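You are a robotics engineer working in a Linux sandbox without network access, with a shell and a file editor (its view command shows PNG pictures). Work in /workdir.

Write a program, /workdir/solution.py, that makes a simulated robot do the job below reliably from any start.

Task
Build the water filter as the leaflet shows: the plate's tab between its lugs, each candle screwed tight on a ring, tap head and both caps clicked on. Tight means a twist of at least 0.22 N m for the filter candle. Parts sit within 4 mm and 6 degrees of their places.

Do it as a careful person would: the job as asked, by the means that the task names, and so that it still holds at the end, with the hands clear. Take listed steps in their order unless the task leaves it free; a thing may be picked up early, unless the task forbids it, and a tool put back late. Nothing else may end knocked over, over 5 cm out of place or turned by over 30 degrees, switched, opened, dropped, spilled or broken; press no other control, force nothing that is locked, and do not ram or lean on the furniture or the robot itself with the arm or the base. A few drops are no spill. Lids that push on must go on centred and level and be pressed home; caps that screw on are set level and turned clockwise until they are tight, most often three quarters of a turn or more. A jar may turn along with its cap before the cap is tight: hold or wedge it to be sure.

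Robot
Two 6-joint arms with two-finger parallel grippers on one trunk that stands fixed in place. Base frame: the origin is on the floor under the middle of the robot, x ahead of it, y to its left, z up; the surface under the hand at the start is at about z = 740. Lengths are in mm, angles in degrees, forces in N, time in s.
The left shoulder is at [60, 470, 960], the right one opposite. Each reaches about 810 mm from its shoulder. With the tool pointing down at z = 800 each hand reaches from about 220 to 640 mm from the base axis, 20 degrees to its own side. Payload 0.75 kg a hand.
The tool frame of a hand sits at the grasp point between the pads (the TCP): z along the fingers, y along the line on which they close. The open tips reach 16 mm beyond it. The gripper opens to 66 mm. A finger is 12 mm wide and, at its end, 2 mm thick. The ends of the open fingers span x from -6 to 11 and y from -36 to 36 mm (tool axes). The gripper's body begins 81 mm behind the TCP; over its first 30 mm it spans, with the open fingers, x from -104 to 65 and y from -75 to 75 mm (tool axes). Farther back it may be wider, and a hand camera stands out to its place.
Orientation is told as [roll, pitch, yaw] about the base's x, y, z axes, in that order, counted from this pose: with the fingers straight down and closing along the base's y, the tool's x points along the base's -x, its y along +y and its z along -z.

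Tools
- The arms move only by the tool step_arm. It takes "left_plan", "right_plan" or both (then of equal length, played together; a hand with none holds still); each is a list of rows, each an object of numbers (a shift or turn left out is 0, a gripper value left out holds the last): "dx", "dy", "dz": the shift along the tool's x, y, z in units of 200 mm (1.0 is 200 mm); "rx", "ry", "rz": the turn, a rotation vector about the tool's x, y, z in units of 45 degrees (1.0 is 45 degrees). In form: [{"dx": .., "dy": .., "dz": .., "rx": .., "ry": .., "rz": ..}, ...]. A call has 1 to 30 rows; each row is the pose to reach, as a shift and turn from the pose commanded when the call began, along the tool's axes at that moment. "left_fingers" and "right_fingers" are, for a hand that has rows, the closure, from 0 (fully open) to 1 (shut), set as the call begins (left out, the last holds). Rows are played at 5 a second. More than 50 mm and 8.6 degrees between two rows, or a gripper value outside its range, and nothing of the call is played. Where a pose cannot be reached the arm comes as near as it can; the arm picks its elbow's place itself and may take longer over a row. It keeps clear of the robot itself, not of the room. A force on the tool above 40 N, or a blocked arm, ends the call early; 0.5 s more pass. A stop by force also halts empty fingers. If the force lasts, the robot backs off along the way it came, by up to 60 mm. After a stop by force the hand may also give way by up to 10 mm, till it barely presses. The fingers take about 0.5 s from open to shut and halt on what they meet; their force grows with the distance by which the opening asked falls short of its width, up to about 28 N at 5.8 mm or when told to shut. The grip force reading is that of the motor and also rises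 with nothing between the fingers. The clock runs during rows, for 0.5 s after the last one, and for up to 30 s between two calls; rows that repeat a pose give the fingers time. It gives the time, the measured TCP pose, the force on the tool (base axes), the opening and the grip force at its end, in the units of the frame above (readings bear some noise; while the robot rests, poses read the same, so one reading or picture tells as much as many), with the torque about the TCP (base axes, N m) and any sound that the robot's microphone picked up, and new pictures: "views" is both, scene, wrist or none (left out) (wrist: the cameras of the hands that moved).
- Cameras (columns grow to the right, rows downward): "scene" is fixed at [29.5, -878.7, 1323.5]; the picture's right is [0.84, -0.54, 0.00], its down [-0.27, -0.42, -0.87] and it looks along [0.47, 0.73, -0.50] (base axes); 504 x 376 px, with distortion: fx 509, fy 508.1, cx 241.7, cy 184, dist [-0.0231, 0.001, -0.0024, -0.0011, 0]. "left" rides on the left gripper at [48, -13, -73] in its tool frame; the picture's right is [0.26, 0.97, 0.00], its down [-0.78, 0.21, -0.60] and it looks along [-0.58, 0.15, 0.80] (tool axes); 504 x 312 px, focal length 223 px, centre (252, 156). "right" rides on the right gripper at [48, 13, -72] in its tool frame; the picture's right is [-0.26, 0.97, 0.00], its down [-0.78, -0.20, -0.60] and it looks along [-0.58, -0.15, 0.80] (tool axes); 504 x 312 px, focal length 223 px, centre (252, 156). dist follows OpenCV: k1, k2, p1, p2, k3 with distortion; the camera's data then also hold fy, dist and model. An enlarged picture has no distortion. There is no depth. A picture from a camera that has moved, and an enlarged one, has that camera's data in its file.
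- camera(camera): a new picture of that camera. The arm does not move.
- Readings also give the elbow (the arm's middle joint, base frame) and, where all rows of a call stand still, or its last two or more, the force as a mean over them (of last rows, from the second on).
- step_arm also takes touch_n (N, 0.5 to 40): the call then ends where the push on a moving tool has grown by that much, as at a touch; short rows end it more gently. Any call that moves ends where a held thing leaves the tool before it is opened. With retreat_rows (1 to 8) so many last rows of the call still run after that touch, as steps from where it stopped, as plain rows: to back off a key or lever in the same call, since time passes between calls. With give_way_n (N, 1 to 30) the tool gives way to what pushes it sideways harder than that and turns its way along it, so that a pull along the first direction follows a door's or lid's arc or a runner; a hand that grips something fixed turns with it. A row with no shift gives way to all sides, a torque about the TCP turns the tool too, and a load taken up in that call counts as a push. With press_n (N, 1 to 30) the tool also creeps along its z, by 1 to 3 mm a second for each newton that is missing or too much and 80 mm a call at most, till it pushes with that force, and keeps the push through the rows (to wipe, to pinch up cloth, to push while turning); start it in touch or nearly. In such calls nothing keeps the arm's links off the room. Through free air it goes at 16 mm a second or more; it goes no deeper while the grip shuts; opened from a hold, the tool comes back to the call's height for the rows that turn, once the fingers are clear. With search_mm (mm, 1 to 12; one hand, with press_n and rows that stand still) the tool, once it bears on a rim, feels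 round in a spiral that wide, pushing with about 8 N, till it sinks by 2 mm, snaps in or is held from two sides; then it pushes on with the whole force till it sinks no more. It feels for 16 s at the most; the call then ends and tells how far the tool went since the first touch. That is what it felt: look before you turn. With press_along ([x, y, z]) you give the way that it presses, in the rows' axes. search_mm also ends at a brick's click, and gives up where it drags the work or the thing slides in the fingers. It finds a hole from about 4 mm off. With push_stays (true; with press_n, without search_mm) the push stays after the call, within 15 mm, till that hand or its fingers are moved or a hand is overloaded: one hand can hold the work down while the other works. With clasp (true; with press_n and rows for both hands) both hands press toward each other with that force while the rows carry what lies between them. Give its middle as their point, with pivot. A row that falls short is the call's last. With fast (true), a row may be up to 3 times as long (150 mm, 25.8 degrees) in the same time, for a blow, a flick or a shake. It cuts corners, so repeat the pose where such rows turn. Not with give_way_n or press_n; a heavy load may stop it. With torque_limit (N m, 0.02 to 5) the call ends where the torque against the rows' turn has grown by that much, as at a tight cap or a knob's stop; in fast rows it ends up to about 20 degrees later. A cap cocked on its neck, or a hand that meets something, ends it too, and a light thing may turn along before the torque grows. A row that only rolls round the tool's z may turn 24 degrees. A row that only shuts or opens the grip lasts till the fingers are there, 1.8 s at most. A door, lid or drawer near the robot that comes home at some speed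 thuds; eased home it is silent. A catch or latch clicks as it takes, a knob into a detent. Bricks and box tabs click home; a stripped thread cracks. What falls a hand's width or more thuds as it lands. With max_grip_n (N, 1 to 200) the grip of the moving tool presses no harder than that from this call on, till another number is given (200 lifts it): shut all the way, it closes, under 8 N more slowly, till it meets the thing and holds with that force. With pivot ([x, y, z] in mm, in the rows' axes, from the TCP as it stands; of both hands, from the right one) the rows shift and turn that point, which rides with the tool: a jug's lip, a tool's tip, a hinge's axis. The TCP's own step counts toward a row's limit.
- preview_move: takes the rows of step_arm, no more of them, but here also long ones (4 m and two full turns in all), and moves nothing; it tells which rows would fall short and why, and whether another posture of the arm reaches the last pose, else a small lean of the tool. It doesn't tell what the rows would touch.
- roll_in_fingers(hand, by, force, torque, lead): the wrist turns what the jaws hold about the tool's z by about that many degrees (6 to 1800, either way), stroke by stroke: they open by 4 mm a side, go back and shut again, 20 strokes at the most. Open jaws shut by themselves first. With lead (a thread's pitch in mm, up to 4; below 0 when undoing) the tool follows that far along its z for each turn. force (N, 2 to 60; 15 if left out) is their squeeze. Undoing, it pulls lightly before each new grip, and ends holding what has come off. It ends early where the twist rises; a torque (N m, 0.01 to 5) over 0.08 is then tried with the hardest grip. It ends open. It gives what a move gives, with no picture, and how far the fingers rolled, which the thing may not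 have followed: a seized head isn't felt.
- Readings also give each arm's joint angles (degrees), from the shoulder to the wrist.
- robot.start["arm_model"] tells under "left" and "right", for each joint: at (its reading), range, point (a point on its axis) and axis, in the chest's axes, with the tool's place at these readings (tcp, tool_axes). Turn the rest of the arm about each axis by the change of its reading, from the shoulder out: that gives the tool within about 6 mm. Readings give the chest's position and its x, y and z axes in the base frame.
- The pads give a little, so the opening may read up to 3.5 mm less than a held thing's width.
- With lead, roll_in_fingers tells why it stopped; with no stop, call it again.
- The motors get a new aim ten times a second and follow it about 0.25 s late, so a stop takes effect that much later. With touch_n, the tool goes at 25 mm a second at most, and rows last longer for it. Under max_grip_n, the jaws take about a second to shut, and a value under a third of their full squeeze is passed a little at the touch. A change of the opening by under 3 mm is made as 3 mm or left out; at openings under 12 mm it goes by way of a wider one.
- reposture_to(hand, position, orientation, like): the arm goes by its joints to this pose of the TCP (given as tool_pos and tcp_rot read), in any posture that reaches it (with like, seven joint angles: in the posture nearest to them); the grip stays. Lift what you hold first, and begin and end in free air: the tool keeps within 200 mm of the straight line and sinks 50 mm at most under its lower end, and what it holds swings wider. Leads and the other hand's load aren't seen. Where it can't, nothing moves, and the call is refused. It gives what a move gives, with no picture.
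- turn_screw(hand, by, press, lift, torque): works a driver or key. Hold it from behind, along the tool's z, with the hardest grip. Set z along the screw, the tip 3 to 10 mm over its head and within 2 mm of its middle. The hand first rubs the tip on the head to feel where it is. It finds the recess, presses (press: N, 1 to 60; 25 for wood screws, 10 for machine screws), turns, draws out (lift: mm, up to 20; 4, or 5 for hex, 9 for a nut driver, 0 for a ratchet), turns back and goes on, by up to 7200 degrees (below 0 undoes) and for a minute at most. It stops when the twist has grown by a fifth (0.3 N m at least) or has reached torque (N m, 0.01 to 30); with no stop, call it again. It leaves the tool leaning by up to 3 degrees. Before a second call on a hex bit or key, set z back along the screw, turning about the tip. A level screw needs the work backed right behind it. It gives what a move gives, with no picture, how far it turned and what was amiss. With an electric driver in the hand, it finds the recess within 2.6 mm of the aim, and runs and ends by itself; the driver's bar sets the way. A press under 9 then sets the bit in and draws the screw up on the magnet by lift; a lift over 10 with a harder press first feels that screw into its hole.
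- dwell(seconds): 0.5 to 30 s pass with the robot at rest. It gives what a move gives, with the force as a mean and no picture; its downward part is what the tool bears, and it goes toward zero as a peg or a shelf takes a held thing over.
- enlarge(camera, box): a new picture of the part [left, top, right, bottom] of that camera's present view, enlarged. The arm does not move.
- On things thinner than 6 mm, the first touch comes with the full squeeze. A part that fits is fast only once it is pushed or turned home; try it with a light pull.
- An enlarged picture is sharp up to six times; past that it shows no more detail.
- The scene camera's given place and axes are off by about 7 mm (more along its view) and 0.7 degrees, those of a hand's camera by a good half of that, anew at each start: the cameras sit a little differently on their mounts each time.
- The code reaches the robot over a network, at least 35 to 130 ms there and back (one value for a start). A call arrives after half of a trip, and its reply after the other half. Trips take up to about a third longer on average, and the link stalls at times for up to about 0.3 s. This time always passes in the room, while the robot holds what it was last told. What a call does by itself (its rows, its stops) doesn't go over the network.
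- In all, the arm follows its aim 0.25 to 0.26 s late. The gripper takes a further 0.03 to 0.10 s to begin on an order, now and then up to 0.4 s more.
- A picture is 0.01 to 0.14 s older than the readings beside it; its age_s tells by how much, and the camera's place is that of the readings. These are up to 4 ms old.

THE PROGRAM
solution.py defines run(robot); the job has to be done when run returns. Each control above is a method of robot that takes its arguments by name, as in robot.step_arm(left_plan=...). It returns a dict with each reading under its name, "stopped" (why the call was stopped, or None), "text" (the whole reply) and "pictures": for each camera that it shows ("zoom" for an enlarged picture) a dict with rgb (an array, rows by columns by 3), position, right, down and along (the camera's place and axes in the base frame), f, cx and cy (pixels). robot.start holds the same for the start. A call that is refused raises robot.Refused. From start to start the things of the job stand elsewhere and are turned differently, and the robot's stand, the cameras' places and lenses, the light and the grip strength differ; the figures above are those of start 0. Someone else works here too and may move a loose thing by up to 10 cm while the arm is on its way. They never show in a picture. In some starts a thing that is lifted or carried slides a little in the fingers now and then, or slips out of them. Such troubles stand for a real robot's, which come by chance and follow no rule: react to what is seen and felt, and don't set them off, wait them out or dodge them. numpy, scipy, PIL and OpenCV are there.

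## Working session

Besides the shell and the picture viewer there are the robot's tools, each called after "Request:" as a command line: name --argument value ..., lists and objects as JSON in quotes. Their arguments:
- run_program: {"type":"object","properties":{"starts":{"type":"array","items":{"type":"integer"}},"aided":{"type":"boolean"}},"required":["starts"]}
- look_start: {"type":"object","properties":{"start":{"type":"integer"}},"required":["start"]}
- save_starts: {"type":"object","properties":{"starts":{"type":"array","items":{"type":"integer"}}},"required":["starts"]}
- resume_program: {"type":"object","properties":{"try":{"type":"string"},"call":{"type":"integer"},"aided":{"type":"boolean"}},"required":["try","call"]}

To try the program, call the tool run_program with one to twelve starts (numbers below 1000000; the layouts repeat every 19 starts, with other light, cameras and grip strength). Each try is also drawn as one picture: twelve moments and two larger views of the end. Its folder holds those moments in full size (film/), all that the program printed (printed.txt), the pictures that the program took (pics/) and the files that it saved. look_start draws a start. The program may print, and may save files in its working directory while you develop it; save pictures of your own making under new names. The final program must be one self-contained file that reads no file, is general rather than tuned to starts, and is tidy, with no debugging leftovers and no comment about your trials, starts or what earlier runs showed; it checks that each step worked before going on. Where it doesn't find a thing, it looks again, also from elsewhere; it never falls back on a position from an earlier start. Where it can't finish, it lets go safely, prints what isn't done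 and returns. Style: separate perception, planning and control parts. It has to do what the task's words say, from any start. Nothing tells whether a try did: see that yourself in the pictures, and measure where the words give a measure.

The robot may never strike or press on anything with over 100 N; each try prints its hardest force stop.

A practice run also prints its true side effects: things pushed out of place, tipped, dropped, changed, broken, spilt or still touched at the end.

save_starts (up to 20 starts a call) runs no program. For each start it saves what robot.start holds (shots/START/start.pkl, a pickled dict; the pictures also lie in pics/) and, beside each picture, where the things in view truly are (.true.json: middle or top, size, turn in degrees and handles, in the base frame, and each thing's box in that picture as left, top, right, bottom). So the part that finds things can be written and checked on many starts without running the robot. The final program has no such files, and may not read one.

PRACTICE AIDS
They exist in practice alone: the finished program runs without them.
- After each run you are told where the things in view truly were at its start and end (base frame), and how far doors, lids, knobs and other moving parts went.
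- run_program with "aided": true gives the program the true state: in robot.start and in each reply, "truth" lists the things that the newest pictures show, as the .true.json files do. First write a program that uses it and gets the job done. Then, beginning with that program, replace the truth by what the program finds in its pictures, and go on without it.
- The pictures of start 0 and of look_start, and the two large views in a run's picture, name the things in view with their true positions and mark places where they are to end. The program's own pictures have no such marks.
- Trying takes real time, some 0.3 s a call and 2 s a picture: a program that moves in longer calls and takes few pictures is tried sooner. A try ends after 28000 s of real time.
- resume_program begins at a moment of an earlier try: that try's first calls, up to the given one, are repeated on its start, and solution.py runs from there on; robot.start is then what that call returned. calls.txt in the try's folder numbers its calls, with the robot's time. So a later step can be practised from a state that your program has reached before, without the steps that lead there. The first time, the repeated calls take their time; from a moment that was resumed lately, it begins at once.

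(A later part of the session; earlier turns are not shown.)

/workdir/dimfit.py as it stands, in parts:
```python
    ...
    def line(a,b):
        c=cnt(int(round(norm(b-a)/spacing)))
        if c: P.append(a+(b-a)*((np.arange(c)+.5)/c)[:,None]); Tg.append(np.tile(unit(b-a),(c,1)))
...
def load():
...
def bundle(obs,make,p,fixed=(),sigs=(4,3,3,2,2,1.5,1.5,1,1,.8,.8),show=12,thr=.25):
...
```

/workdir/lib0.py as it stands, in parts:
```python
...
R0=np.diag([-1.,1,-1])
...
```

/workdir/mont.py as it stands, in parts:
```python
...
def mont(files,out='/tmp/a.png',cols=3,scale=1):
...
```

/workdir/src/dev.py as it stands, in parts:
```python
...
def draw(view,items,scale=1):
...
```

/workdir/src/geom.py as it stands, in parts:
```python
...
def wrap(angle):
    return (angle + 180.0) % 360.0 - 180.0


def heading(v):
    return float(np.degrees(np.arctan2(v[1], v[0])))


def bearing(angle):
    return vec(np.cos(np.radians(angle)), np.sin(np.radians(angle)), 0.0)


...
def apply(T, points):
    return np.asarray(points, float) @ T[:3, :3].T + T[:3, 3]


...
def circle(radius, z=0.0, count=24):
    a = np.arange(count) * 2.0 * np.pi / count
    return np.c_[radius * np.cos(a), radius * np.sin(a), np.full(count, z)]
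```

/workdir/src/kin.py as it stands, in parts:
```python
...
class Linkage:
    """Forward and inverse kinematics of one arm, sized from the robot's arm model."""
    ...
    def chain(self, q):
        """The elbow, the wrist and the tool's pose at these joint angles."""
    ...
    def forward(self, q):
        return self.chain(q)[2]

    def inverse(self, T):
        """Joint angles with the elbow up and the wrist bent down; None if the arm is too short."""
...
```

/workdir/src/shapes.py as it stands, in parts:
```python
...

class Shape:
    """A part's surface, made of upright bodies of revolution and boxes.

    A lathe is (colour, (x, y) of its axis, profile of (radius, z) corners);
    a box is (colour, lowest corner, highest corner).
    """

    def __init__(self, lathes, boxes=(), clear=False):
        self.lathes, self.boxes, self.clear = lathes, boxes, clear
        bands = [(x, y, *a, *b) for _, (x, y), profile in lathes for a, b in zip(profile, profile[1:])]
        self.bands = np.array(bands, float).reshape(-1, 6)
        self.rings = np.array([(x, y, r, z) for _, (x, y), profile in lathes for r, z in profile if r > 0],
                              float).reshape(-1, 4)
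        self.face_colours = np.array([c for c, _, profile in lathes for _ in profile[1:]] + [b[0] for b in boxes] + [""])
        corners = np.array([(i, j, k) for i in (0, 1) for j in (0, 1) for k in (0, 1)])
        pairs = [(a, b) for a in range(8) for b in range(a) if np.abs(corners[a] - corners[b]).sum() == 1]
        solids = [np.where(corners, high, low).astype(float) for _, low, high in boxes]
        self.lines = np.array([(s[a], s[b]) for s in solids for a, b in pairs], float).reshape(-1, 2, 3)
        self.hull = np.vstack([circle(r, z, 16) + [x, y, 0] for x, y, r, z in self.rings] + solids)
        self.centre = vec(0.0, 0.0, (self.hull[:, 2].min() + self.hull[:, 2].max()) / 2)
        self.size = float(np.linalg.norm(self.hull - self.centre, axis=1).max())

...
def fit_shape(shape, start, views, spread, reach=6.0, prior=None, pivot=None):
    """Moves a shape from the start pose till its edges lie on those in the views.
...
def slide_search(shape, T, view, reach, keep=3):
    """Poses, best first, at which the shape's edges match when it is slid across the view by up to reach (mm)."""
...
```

View /tmp/a.png

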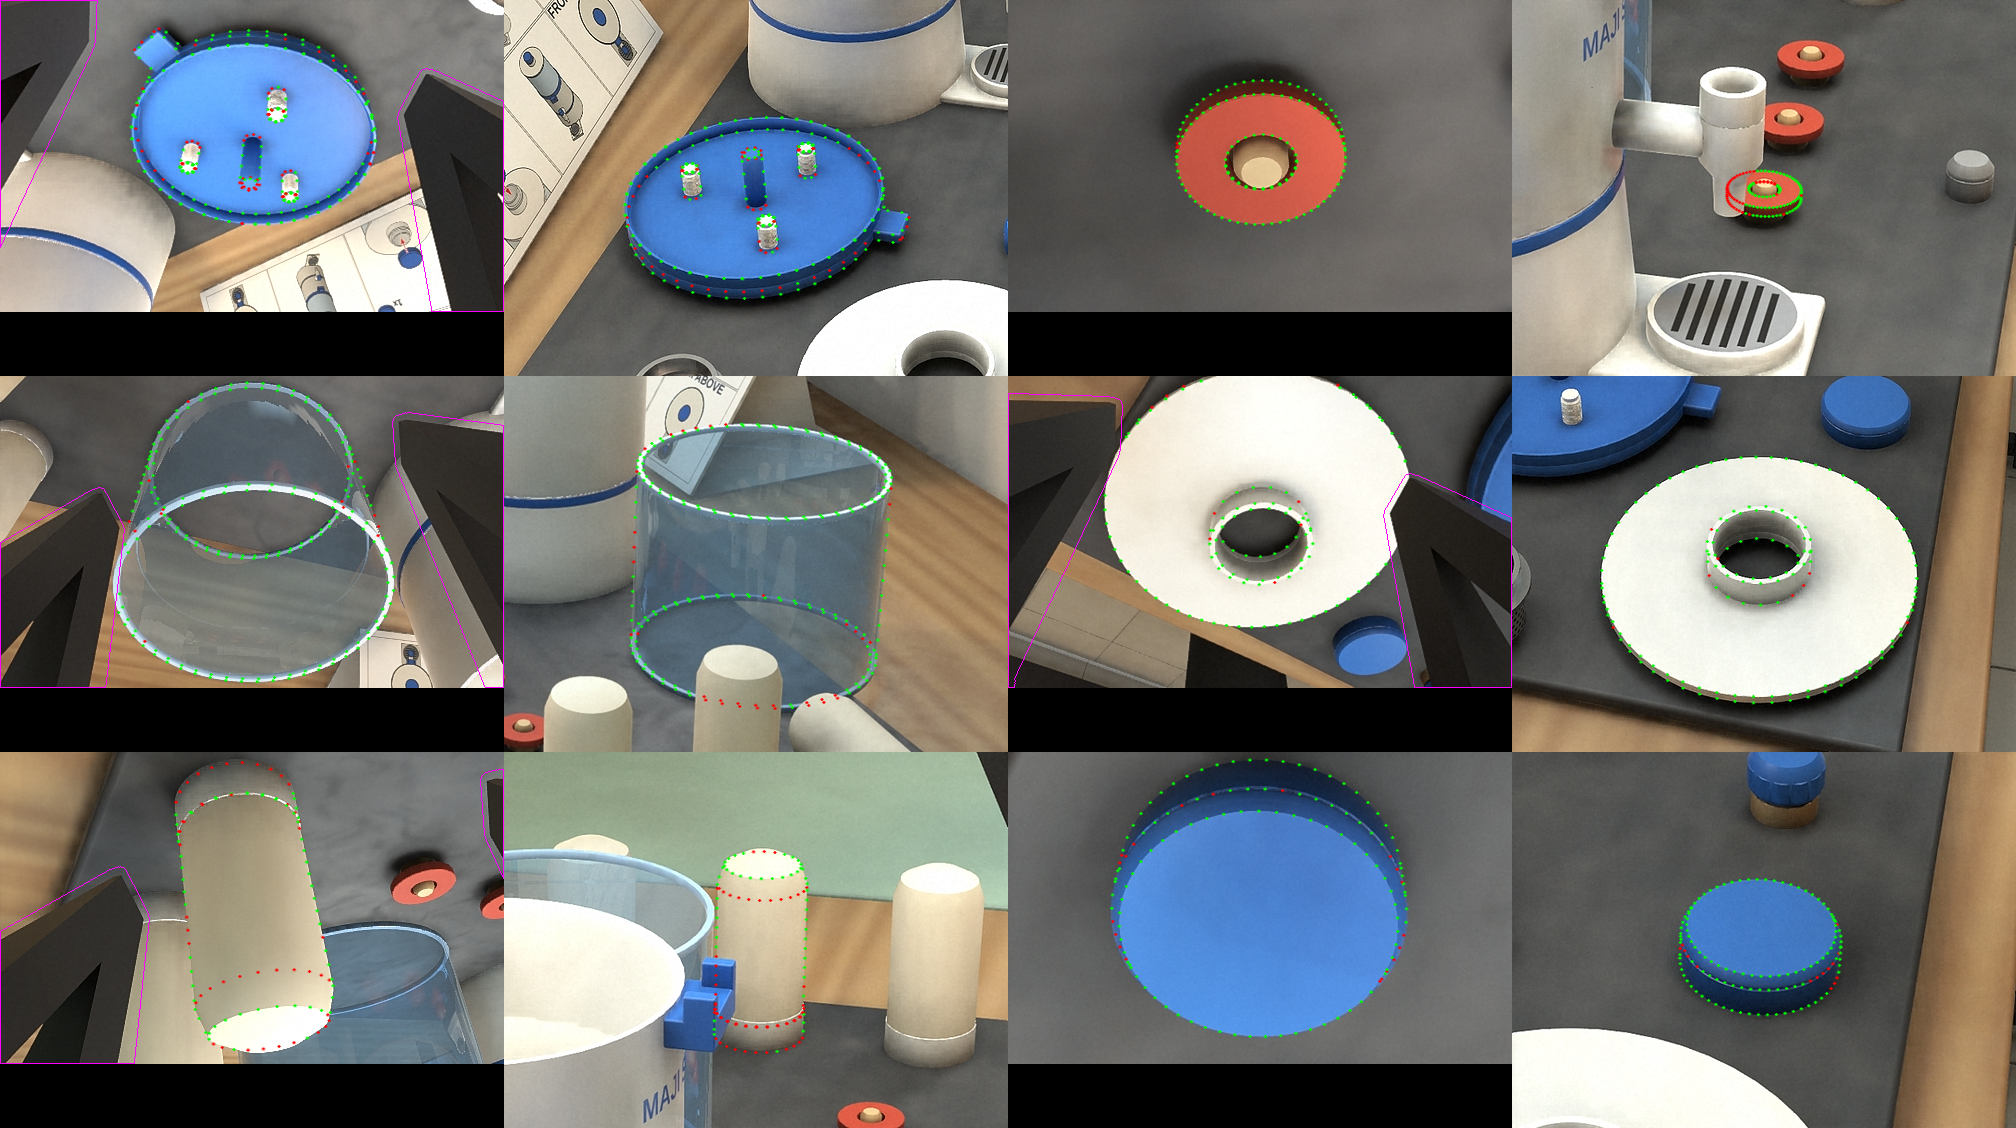

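```bash
cd /workdir; cat > /tmp/t4.py <<'E'
import sys; sys.path[:0]=['/workdir']
from dimfit import *
O=load(); o=[]
def go(name,make,p,fixed,n=2,**k):
    obs=[d for d in O if d['name']==name]
    for rep in range(n):
        for d in obs: d.pop('fit',None)
        print(name,end=': '); p,sh,use=bundle(obs,make,p,fixed,**k)
    for d in [x for x in use if x['side']][:1]+[x for x in use if not x['side']][:1]: o.append(draw(d['v'],[(sh,d['fit'])],1.4))
go('plate',lambda R,zs,zr,ri,zf,rp,zc,rt,H,sc,sr,s1,sr2,s2,tx,tw,t0,t1,ri2:Shape([("blue",(0,0),[(R,zs),(R,zr),(ri,zr),(ri2,zf),(rp,zf),(rp,zc),(rt,H),(0,H)])]+[("white",bearing(a)[:2]*sc,[(sr,zf),(sr,s1),(sr2,s1+.5),(sr2,s2),(0,s2)]) for a in(60,180,300)],[("blue",(84,-tw,t0),(tx,tw,t1))]),
 dict(R=86,zs=9,zr=25,ri=84,ri2=83,zf=16,rp=7,zc=54,rt=5,H=57,sc=46,sr=6,s1=34,sr2=5,s2=37.5,tx=104,tw=12,t0=9,t1=16),('R','H'),sigs=(.8,)*8)
go('barrel',lambda R,ri,h,R0,ri0:Shape([("g",(0,0),[(ri0,0),(R0,0),(R,h),(ri,h)])],clear=True),dict(R=82,ri=79,h=135,R0=82,ri0=79),('R',),sigs=(1,1,.8,.8,.8),thr=.5)
go('candle',lambda R,zc,rb,zs,rt,zt,H,z0:Shape([("w",(0,0),[(R,z0),(R,zc)]),("w",(0,0),[(rb,zc+.3),(rb,zs),(rt,zt),(0,H)])]),dict(R=24.5,zc=16,rb=24,zs=88,rt=20.4,zt=98,H=103,z0=0),('R','z0'),thr=.35,sigs=(2,1.5,1,1,.8,.8,.8))
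go('tank',lambda Rb,R,b0,b1,rb,H,ri,zf,tx,tr,tz,ti,t0,tn,tn0,gx,gr,gz,lx,lw,l0,l1,l2,li,lx0,px,pw,pz,rl,z0:Shape([("white",(0,0),[(Rb,z0),(rl,b0)]),("blue",(0,0),[(rb,b0+.3),(rb,b1)]),("white",(0,0),[(R,b1+.3),(R,H),(ri,H),(ri,zf),(0,zf)]),
 ("white",(tx,0),[(tn,tn0),(tn+1,tn0+13),(tr,t0),(tr,tz),(ti,tz),(ti,tz-14),(0,tz-14)]),("white",(gx,0),[(gr,pz),(gr,gz),(0,gz)])],
 [("blue",(80,-lw,l0),(lx,lw,l1)),("blue",(lx0,-lw,l1),(lx,-li,l2)),("blue",(lx0,li,l1),(lx,lw,l2)),("white",(80,-pw,0),(px,pw,pz))]),
 dict(Rb=88,R=82,rl=82,b0=72,b1=77,rb=83,H=183,ri=79,zf=80,tx=122,tr=13,tz=127,ti=9.5,t0=95,tn=5.5,tn0=75,gx=125,gr=32,gz=16,lx=100,lw=22,l0=172,l1=183,l2=193,li=14,lx0=87,px=165,pw=36,pz=6,z0=0),('Rb','z0'),n=3,thr=.3,sigs=(2,2,1.5,1,1,.8,.8,.8))
mont([o[0],o[1],o[4],o[5],o[6],o[7]],cols=2)
E
python3 /tmp/t4.py
```

```text
plate: zs=9.61 zr=25.72 ri=84.52 ri2=83.02 zf=17.26 rp=6.69 zc=55.32? rt=4.99 sc=46.06 sr=5.91 s1=34.98 sr2=5.18 s2=37.17 tx=103.62 tw=11.62 t0=9.87 t1=16.33 | scores s0.65 w0.67 w0.68 s0.65 w0.67 w0.67 w0.68 s0.63 w0.67 w0.64 s0.21 w0.68 w0.68
plate: zs=9.60 zr=25.70 ri=84.62 ri2=83.04 zf=17.23 rp=6.69 zc=55.33? rt=4.99 sc=46.06 sr=5.90 s1=34.98 sr2=5.18 s2=37.17 tx=103.63 tw=11.62 t0=9.87 t1=16.33 | scores s0.64 w0.66 w0.67 s0.65 w0.66 w0.67 w0.69 s0.63 w0.66 w0.63 s0.22 w0.67 w0.67
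barrel: ri=78.47 h=131.78 R0=82.17 ri0=78.68 | scores s0.26 w0.81 w0.81 s0.20 w0.80 w0.79 s0.29 w0.49 w0.73 w0.76 s0.51 w0.67 w0.77
barrel: ri=78.45 h=131.17 R0=82.06 ri0=78.55 | scores s0.27 w0.82 w0.81 s0.25 w0.80 w0.79 s0.35 w0.62 w0.73 w0.78 s0.71 w0.69 w0.77
candle: zc=16.11 rb=23.88 zs=86.96 rt=20.40 zt=97.29 H=106.97 | scores s0.16 s0.53 s0.60 s0.11 s0.32 s0.52 w0.63 w0.64 s0.26 s0.55 w0.62 s0.64 s0.64 w0.64 w0.61
candle: zc=16.11 rb=23.89 zs=86.81 rt=20.41 zt=97.19 H=107.21 | scores s0.19 s0.53 s0.60 s0.14 s0.34 s0.52 w0.64 w0.64 s0.27 s0.55 w0.63 s0.64 s0.64 w0.64 w0.61
tank: R=81.26 rl=81.24 b0=68.92 b1=75.34 rb=81.15 H=180.70 ri=81.23 zf=75.52 tx=124.50 tr=11.55 tz=122.03 ti=10.79 t0=89.15? tn=4.78 tn0=69.09? gx=125.91 gr=30.91 gz=11.44 lx=98.85 lw=20.05 l0=167.27 l1=178.54 l2=188.27 li=13.59 lx0=86.94 px=162.96 pw=38.78 pz=2.23 | scores s0.72 s0.49 w0.70 w0.71 w0.63 w0.57 s0.66 s0.18 w0.71 w0.71 w0.63 w0.62 s0.70 s0.50 w0.70 w0.68 w0.64 w0.63 s0.60 s0.15 w0.69 w0.71 w0.59 w0.57
tank: R=81.29 rl=81.14 b0=68.48 b1=75.15 rb=81.18 H=180.45 ri=81.28 zf=75.34 tx=125.09 tr=11.32 tz=121.56 ti=11.35 t0=86.58? tn=4.67 tn0=65.29? gx=126.13 gr=30.99 gz=11.26 lx=98.91 lw=20.05 l0=167.02 l1=178.29 l2=188.03 li=13.74 lx0=86.96 px=162.99 pw=38.75 pz=2.18 | scores s0.73 s0.51 w0.70 w0.71 w0.63 w0.57 s0.66 s0.21 w0.70 w0.71 w0.64 w0.63 s0.71 s0.55 w0.70 w0.68 w0.65 w0.63 s0.60 s0.57 w0.69 w0.72 w0.59 w0.58
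tank: R=81.30 rl=81.18 b0=68.48 b1=75.15 rb=81.20 H=180.47 ri=81.29 zf=75.33 tx=126.56 tr=12.74 tz=121.39 ti=12.77 t0=87.41 tn=5.55 tn0=63.64 gx=126.21 gr=31.01 gz=11.22 lx=98.88 lw=20.03 l0=167.06 l1=178.34 l2=188.08 li=13.70 lx0=86.94 px=163.07 pw=38.80 pz=2.16 | scores s0.74 s0.54 w0.71 w0.72 w0.64 w0.58 s0.67 s0.18 w0.72 w0.72 w0.65 w0.65 s0.71 s0.54 w0.70 w0.67 w0.66 w0.64 s0.61 s0.58 w0.71 w0.73 w0.59 w0.59
```

View /tmp/a.png

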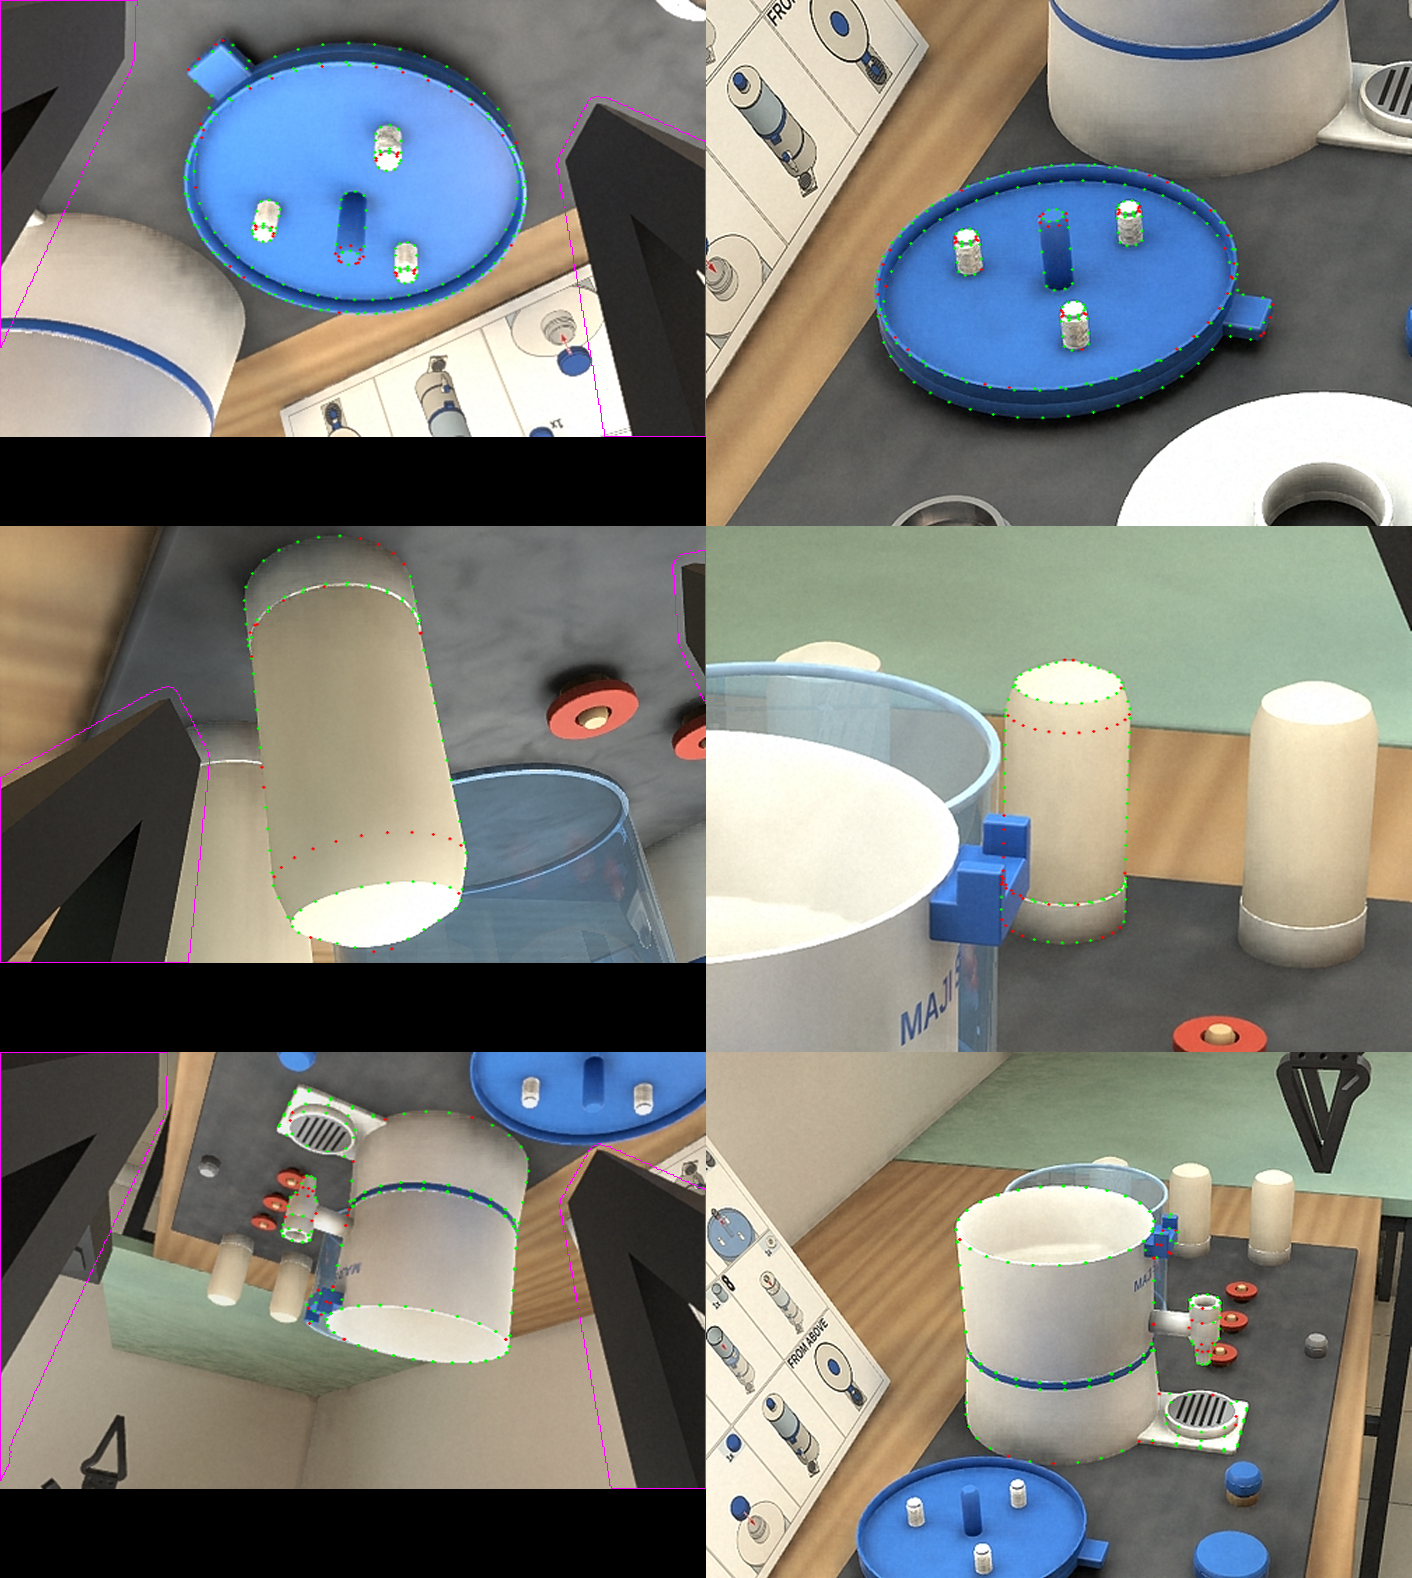

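```bash
cd /workdir/src; cat > parts.py <<'E'
from shapes import *

STUDS = [bearing(a) * 46.0 for a in (60.0, 180.0, 300.0)]
STUD_PROFILE = [(5.9, 17.2), (5.9, 34.5), (5.2, 35.5), (5.2, 37.2), (0.0, 37.2)]
SHAPES = {
    "tank": Shape(
        [("white", (0, 0), [(88.7, 3), (82, 72)]),
         ("blue", (0, 0), [(82, 72), (82, 78.8)]),
         ("white", (0, 0), [(82, 78.8), (82, 185), (78.6, 185), (78.6, 79), (0, 79)]),
         ("white", (127.6, 0), [(5.6, 67), (6.6, 80), (12.9, 91), (12.9, 125.4), (9.5, 125.4), (9.5, 111), (0, 111)]),
         ("white", (127.3, 0), [(31.3, 5.2), (31.3, 14.3), (0, 14.3)])],
        [("blue", (80, -20.2, 171.5), (99.7, 20.2, 182.9)), ("blue", (87.7, -20.2, 182.9), (99.7, -13.8, 192.7)),
         ("blue", (87.7, 13.8, 182.9), (99.7, 20.2, 192.7)), ("white", (80, -39, 2), (164.5, 39, 5.2))]),
    "plate": Shape(
        [("blue", (0, 0), [(0, 0), (76, 0), (77, 9.6), (86, 9.6), (86, 25.7), (84.4, 25.7), (83, 17.2), (6.7, 17.2), (6.7, 54), (5, 57), (0, 57)])]
        + [("white", s[:2], STUD_PROFILE) for s in STUDS],
        [("blue", (84, -11.7, 9.8), (103.7, 11.7, 16.3))]),
    "ring": Shape([("red", (0, 0), [(7.2, 0), (17, 0), (17, 4.6), (7.2, 4.6), (7.2, 0)])]),
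    "barrel": Shape([("glass", (0, 0), [(78.5, 2), (82, 2), (82, 133), (78.5, 133)])], clear=True),
    "lid": Shape([("white", (0, 0), [(76, 0), (76, 8.4), (85, 8.4), (85, 13), (27.8, 13), (27.8, 29), (24.7, 29), (24.7, 7.4)])]),
    "strainer": Shape([("steel", (0, 0), [(0, 0), (21, 0), (23.4, 3), (23.4, 28), (28.2, 28), (28.2, 31.6), (23.5, 31.6), (23.5, 42), (20.4, 42), (20.4, 2), (0, 2)])]),
    "candle": Shape([("white", (0, 0), [(6.5, 0), (24.5, 0), (24.5, 16.1), (23.9, 16.1)]), ("beige", (0, 0), [(23.9, 16.1), (23.9, 86.8), (20.4, 97.2), (10, 101.8), (0, 103)])]),
    "dust cap": Shape([("blue", (0, 0), [(0, 0.4), (28, 0.4), (28, 11.7), (26, 16), (0, 16)])]),
    "tap head": Shape([("blue", (0, 0), [(0, 12.7), (14.7, 12.7), (14.7, 22.9), (11.5, 28), (0, 28)])]),
    "vent cap": Shape([("grey", (0, 0), [(0, 0), (11, 0), (11, 13.1), (8, 18), (0, 18)])]),
}
E
python3 - <<'E'
import re
s=open('/workdir/src/shapes.py').read()
s=s.replace('''        self.rings = np.array([(x, y, r, z) for _, (x, y), profile in lathes for r, z in profile if r > 0],
                              float).reshape(-1, 4)
''','''        self.rings = np.array(sorted({(x, y, *corner) for _, (x, y), profile in lathes for corner in creases(profile)}), float)
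''')
s=s.replace('''        self.hull = np.vstack([circle(r, z, 16) + [x, y, 0] for x, y, r, z in self.rings] + solids)''','''        self.hull = np.vstack([circle(r, z, 16) + [x, y, 0] for _, (x, y), profile in lathes for r, z in profile] + solids)''')
s=s.replace('''class Shape:''','''def creases(profile):
    """The corners of a profile that are sharp enough to show as a line."""
    corners = np.array(profile, float)
    slopes = [heading(step) for step in np.diff(corners, axis=0)]
    bends = [90.0] + [abs(wrap(b - a)) for a, b in zip(slopes, slopes[1:])] + [90.0]
    return [tuple(corner) for corner, bend in zip(corners, bends) if bend > 22.0 and corner[0] > 0]


class Shape:''')
open('/workdir/src/shapes.py','w').write(s)
E
cat > /tmp/t6.py <<'E'
import sys; sys.path[:0]=['/workdir']
from dimfit import *
from kin import *
from scipy.optimize import least_squares
O=[d for d in load() if d['side']]
for d in O:
    sh=SHAPES[d['name']]; f=max([fit_shape(sh,c,[d['v']],[20,20,20,3,3,3],reach=10) for c in slide_search(sh,d['g'],d['v'],12)],key=lambda f:f.score); d['fit']=f.pose; d['sc']=f.score
    d['rel']=inverse(d['tool'])@f.pose
KK={}
for s in(5,13,9,6):
    _,LOG,am,ch=pickle.load(open(f'/workdir/runs/007_start{s}/data.pkl','rb'))
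    for side in('left','right'): KK[s,side]=(Linkage(am[side],np.array(ch)),LOG)
for d in O: d['log']=KK[d['s'],d['side']][1][d['log']-1]; d.pop('v'); d.pop('pic'); d.pop('wide')
pickle.dump((O,KK),open('/tmp/kin.pkl','wb'))
E
python3 /tmp/t6.py; cat > /tmp/t7.py <<'E'
import sys; sys.path[:0]=['/workdir']
from dimfit import *
from kin import *
from scipy.optimize import least_squares
O,KK=pickle.load(open('/tmp/kin.pkl','rb'))
np.set_printoptions(precision=2)
def loads(K,q):
    e,w,T=K.chain(q); u=bearing(K.mirror*q[0]); c=w+T[:3,2]*80; m=(e+w)/2; s=K.shoulder
    return np.array([0,((e-s)@u*.4+(m-s)@u*.7+(c-s)@u*.9)/600,((m-e)@u*.7+(c-e)@u*.9)/400,0,(c-w)@u/80,0])
for mode in(0,1,2):
  print('mode',mode)
  for (s,side),(K,LOG) in KK.items():
    ob=[d for d in O if d['s']==s and d['side']==side and d['sc']>.5]
    def res(x,full=False):
        R=[]
        for d in ob:
            q=K.inverse(d['tool']); e=K.inverse(d['log'][1])-q
            qq=q+x[:6]+(x[6:12]*loads(K,q) if mode else 0)+(x[12:18]*np.tanh(e/.2) if mode>1 else 0)
            X=K.forward(qq)@d['rel']; c=SHAPES[d['name']].centre
            R.append(np.r_[apply(X,c)-apply(d['T'],c),np.degrees(X[:2,2])])
        R=np.array(R)
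        if full: return R
        return np.r_[(R/[1,1,1,.3,.3]).ravel(),x[:6]/3,x[6:]/2]
    x=least_squares(res,np.zeros(18),loss='soft_l1').x; R=res(x,True)
    print(s,side,len(ob),'off',x[:6],'flex',x[[7,8,10]] if mode else '',x[12:] if mode>1 else '','rms',np.sqrt((R**2).mean(0)),'raw',np.sqrt((res(x*0,True)**2).mean(0)) if not mode else '')
for (s,side),(K,LOG) in KK.items():
    L=[l for l in LOG if l[0]==side]; E=np.array([K.inverse(l[1])-K.inverse(l[3]) for l in L if K.inverse(l[1]) is not None]); Q=np.array([l[2] for l in L if K.inverse(l[1]) is not None]); dq=np.diff(Q,axis=0); E=E[1:]
    print(s,side,' | '.join('%.2f±%.2f %.2f±%.2f'%(np.median(E[dq[:,j]>1,j]),E[dq[:,j]>1,j].std(),np.median(E[dq[:,j]<-1,j]),E[dq[:,j]<-1,j].std()) for j in range(6)))
E
python3 /tmp/t7.py
```

```text
mode 0
5 left 12 off [ 1.05  0.32 -0.39 -2.86  0.54  2.92] flex   rms [1.01 1.91 1.8  0.17 0.33] raw [ 3.59  5.69 10.66  1.06  1.94]
5 right 11 off [-0.8   1.74 -2.09  0.98  3.53 -5.54] flex   rms [1.25 2.46 2.69 0.5  0.6 ] raw [16.68 10.24  9.96  2.61  2.21]
13 left 11 off [-0.17  0.3  -0.6   0.04  1.38  0.21] flex   rms [1.14 1.59 1.44 0.38 0.38] raw [4.36 3.2  2.22 1.21 0.38]
13 right 6 off [ 0.14 -0.75  1.13  0.1  -2.13  0.97] flex   rms [1.25 1.03 2.65 0.2  0.3 ] raw [8.84 5.27 4.09 1.3  0.88]
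9 left 10 off [-0.55  0.86 -1.11  0.68  2.2   0.92] flex   rms [1.04 2.61 1.21 0.36 0.3 ] raw [4.63 6.36 4.49 2.02 0.77]
9 right 10 off [-0.2  -0.04 -0.1   1.04  0.4   0.48] flex   rms [0.7  1.21 1.42 0.39 0.5 ] raw [2.26 2.39 3.93 1.02 0.77]
6 left 9 off [ 0.55  1.11 -1.53 -1.28  2.81  0.84] flex   rms [0.89 2.1  1.79 0.38 0.26] raw [10.58  6.43  9.73  2.38  1.52]
6 right 5 off [-1.4  -0.01 -0.21  3.66  0.54  2.47] flex   rms [0.76 1.01 1.6  0.4  0.39] raw [ 7.04 12.56 15.41  2.95  3.23]
mode 1
5 left 12 off [ 1.02  0.64 -0.45 -2.82  0.68  2.84] flex [-0.36 -0.01 -0.43]  rms [1.01 1.95 1.32 0.2  0.34] raw 
5 right 11 off [-0.9   2.59 -1.88  1.13  3.75 -5.49] flex [-0.73 -0.52 -0.63]  rms [0.92 2.15 2.24 0.33 0.58] raw 
13 left 11 off [-0.25  0.89 -0.46  0.15  1.27  0.06] flex [-0.67 -0.12  0.34]  rms [1.07 1.55 1.42 0.38 0.34] raw 
13 right 6 off [ 0.42 -1.65  1.58 -0.04 -2.03  1.58] flex [ 1.35 -0.65  1.11]  rms [0.65 1.41 1.88 0.24 0.25] raw 
9 left 10 off [-0.61  1.14 -1.01  0.74  2.15  0.78] flex [-0.39 -0.1   0.1 ]  rms [1.11 2.51 0.88 0.41 0.33] raw 
9 right 10 off [-0.2   0.01  0.1   1.03  0.45  0.47] flex [ 0.01 -0.32 -0.03]  rms [0.61 1.18 1.51 0.36 0.5 ] raw 
6 left 9 off [ 0.53  1.32 -1.77 -1.26  2.85  0.81] flex [-0.19  0.26 -0.44]  rms [0.84 2.06 1.63 0.37 0.26] raw 
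6 right 5 off [-1.52 -0.08  0.92  3.78 -0.1   2.51] flex [ 0.17 -1.26  2.41]  rms [0.86 0.62 1.43 0.28 0.29] raw 
mode 2
5 left 12 off [ 1.07  0.53 -0.46 -2.98  0.4   3.06] flex [-0.22 -0.08 -1.01] [-0.04  0.11 -0.04 -0.25 -0.53 -0.3 ] rms [0.79 1.95 1.26 0.23 0.29] raw 
5 right 11 off [-0.89  2.49 -0.77  1.09  3.76 -5.32] flex [-0.75 -2.04 -0.35] [ 0.12 -0.32  0.14  0.13 -0.01  0.36] rms [0.91 1.76 2.07 0.39 0.56] raw 
13 left 11 off [-0.21  0.55 -0.23  0.09  0.91  0.45] flex [-0.34 -0.36  0.22] [ 0.21 -0.06  0.09  0.14 -0.35  0.03] rms [1.45 1.28 1.12 0.32 0.38] raw 
13 right 6 off [ 0.52 -1.57  1.81  0.   -1.94  1.6 ] flex [ 1.   -0.93  1.21] [ 0.07  0.25 -0.02  0.2   0.09  0.34] rms [0.75 1.32 1.32 0.3  0.25] raw 
9 left 10 off [-0.68  1.15 -0.66  0.85  1.65  0.78] flex [-0.52 -0.39 -0.19] [ 0.15 -0.05  0.08  0.14 -0.41  0.11] rms [1.11 2.22 0.8  0.41 0.37] raw 
9 right 10 off [-0.15  0.09 -0.64  0.82  0.41  0.62] flex [-0.09  0.45 -0.25] [-0.09  0.13 -0.07 -0.34 -0.26  0.05] rms [0.99 1.   0.99 0.37 0.45] raw 
6 left 9 off [ 0.59  1.47 -0.85 -1.22  1.86  0.81] flex [-0.37 -0.78 -0.26] [-0.25 -0.2   0.14 -0.01 -0.84 -0.32] rms [0.6  1.79 0.77 0.48 0.29] raw 
6 right 5 off [-1.62  0.08  0.38  3.92 -0.32  2.6 ] flex [-0.18 -0.57  3.46] [-0.02 -0.1   0.21 -0.09  0.11 -0.09] rms [0.76 0.41 0.69 0.24 0.26] raw 
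5 left 0.43±0.15 -0.13±0.16 | 0.63±0.36 -1.37±0.47 | 1.01±0.49 -0.10±0.31 | 0.19±0.29 -0.59±0.42 | -0.54±0.21 -1.29±0.31 | 0.44±0.41 -0.29±0.34
5 right 0.34±0.30 -0.10±0.26 | 0.56±0.81 -1.29±0.56 | 0.89±0.44 0.04±0.96 | 0.02±0.53 -0.38±0.22 | -0.48±0.46 -1.21±0.24 | 0.40±0.34 -0.40±0.58
13 left 0.54±0.18 -0.01±0.19 | 1.02±0.26 -1.24±0.33 | 0.87±0.39 -0.04±0.28 | 0.28±0.36 -0.43±0.36 | -0.79±0.22 -1.47±0.18 | 0.50±0.42 -0.40±0.39
13 right 0.59±0.26 -0.12±0.11 | 0.53±0.24 -0.96±0.15 | 0.73±0.19 -0.42±0.19 | 0.01±0.21 -0.44±0.17 | -0.16±0.22 -1.00±0.23 | 0.58±0.17 -0.11±0.25
9 left 0.45±0.16 0.09±0.24 | 0.61±0.32 -1.13±0.34 | 0.72±0.26 -0.20±0.26 | -0.16±0.24 -0.56±0.17 | -0.57±0.25 -1.12±0.27 | 0.60±0.25 -0.04±0.39
9 right 0.55±0.33 0.03±0.19 | 0.69±0.49 -0.92±0.47 | 1.10±0.47 0.09±0.35 | 0.03±0.55 -0.34±0.40 | -0.74±0.21 -1.41±0.40 | 0.64±0.46 -0.03±0.60
6 left 0.43±0.18 -0.15±0.22 | 0.66±0.43 -1.43±0.41 | 0.78±0.35 -0.34±0.54 | 0.04±0.24 -0.33±0.21 | -0.26±0.27 -0.96±0.33 | 0.51±0.20 -0.25±0.32
6 right 0.40±0.22 -0.22±0.29 | 0.64±0.55 -0.96±0.39 | 1.20±0.39 -0.03±0.35 | 0.06±0.39 -0.24±0.09 | -0.85±0.22 -1.21±0.38 | 0.42±0.33 -0.15±0.36
```

```bash
cd /workdir && ls -la . src runs && wc -l src/*.py
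```

```text
.:
total 68
drwxr-xr-x  8 agent agent 4096 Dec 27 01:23 .
drwxr-xr-x 22 root  root  4096 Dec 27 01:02 ..
drwxr-xr-x  2 agent agent 4096 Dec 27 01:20 __pycache__
-rw-r--r--  1 agent agent 4176 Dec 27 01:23 dimfit.py
-rw-r--r--  1 agent agent 3616 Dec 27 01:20 exp.py
-rw-r--r--  1 agent agent 3219 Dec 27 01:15 lib0.py
-rw-r--r--  1 agent agent  755 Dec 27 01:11 mont.py
drwxr-xr-x  2 agent agent 4096 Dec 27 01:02 pics
-rw-r--r--  1 agent agent 1718 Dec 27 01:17 rect.py
drwxr-xr-x 11 agent agent 4096 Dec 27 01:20 runs
drwxr-xr-x 21 agent agent 4096 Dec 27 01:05 shots
-rw-r--r--  1 agent agent 6835 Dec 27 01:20 solution.py
drwxr-xr-x  3 agent agent 4096 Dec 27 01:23 src
drwxr-xr-x  3 agent agent 4096 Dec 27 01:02 start0

runs:
total 44
drwxr-xr-x 11 agent agent 4096 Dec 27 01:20 .
drwxr-xr-x  8 agent agent 4096 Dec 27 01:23 ..
drwxr-xr-x  3 agent agent 4096 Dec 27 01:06 002_start5
drwxr-xr-x  4 agent agent 4096 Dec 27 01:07 003_start5
drwxr-xr-x  4 agent agent 4096 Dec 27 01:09 004_start5
drwxr-xr-x  4 agent agent 4096 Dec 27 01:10 005_start5
drwxr-xr-x  4 agent agent 4096 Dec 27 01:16 006_start5
drwxr-xr-x  4 agent agent 4096 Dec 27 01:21 007_start13
drwxr-xr-x  4 agent agent 4096 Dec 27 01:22 007_start5
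drwxr-xr-x  4 agent agent 4096 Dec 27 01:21 007_start6
drwxr-xr-x  4 agent agent 4096 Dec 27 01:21 007_start9

src:
total 48
drwxr-xr-x 3 agent agent  4096 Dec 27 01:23 .
drwxr-xr-x 8 agent agent  4096 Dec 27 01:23 ..
drwxr-xr-x 2 agent agent  4096 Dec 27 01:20 __pycache__
-rw-r--r-- 1 agent agent  1433 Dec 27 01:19 dev.py
-rw-r--r-- 1 agent agent  2027 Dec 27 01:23 fing.py
-rw-r--r-- 1 agent agent  2396 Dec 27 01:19 geom.py
-rw-r--r-- 1 agent agent  2534 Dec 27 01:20 kin.py
-rw-r--r-- 1 agent agent  2046 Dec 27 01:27 parts.py
-rw-r--r-- 1 agent agent 14991 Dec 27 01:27 shapes.py
   23 src/dev.py
   42 src/fing.py
  105 src/geom.py
   55 src/kin.py
   26 src/parts.py
  282 src/shapes.py
  533 total
```

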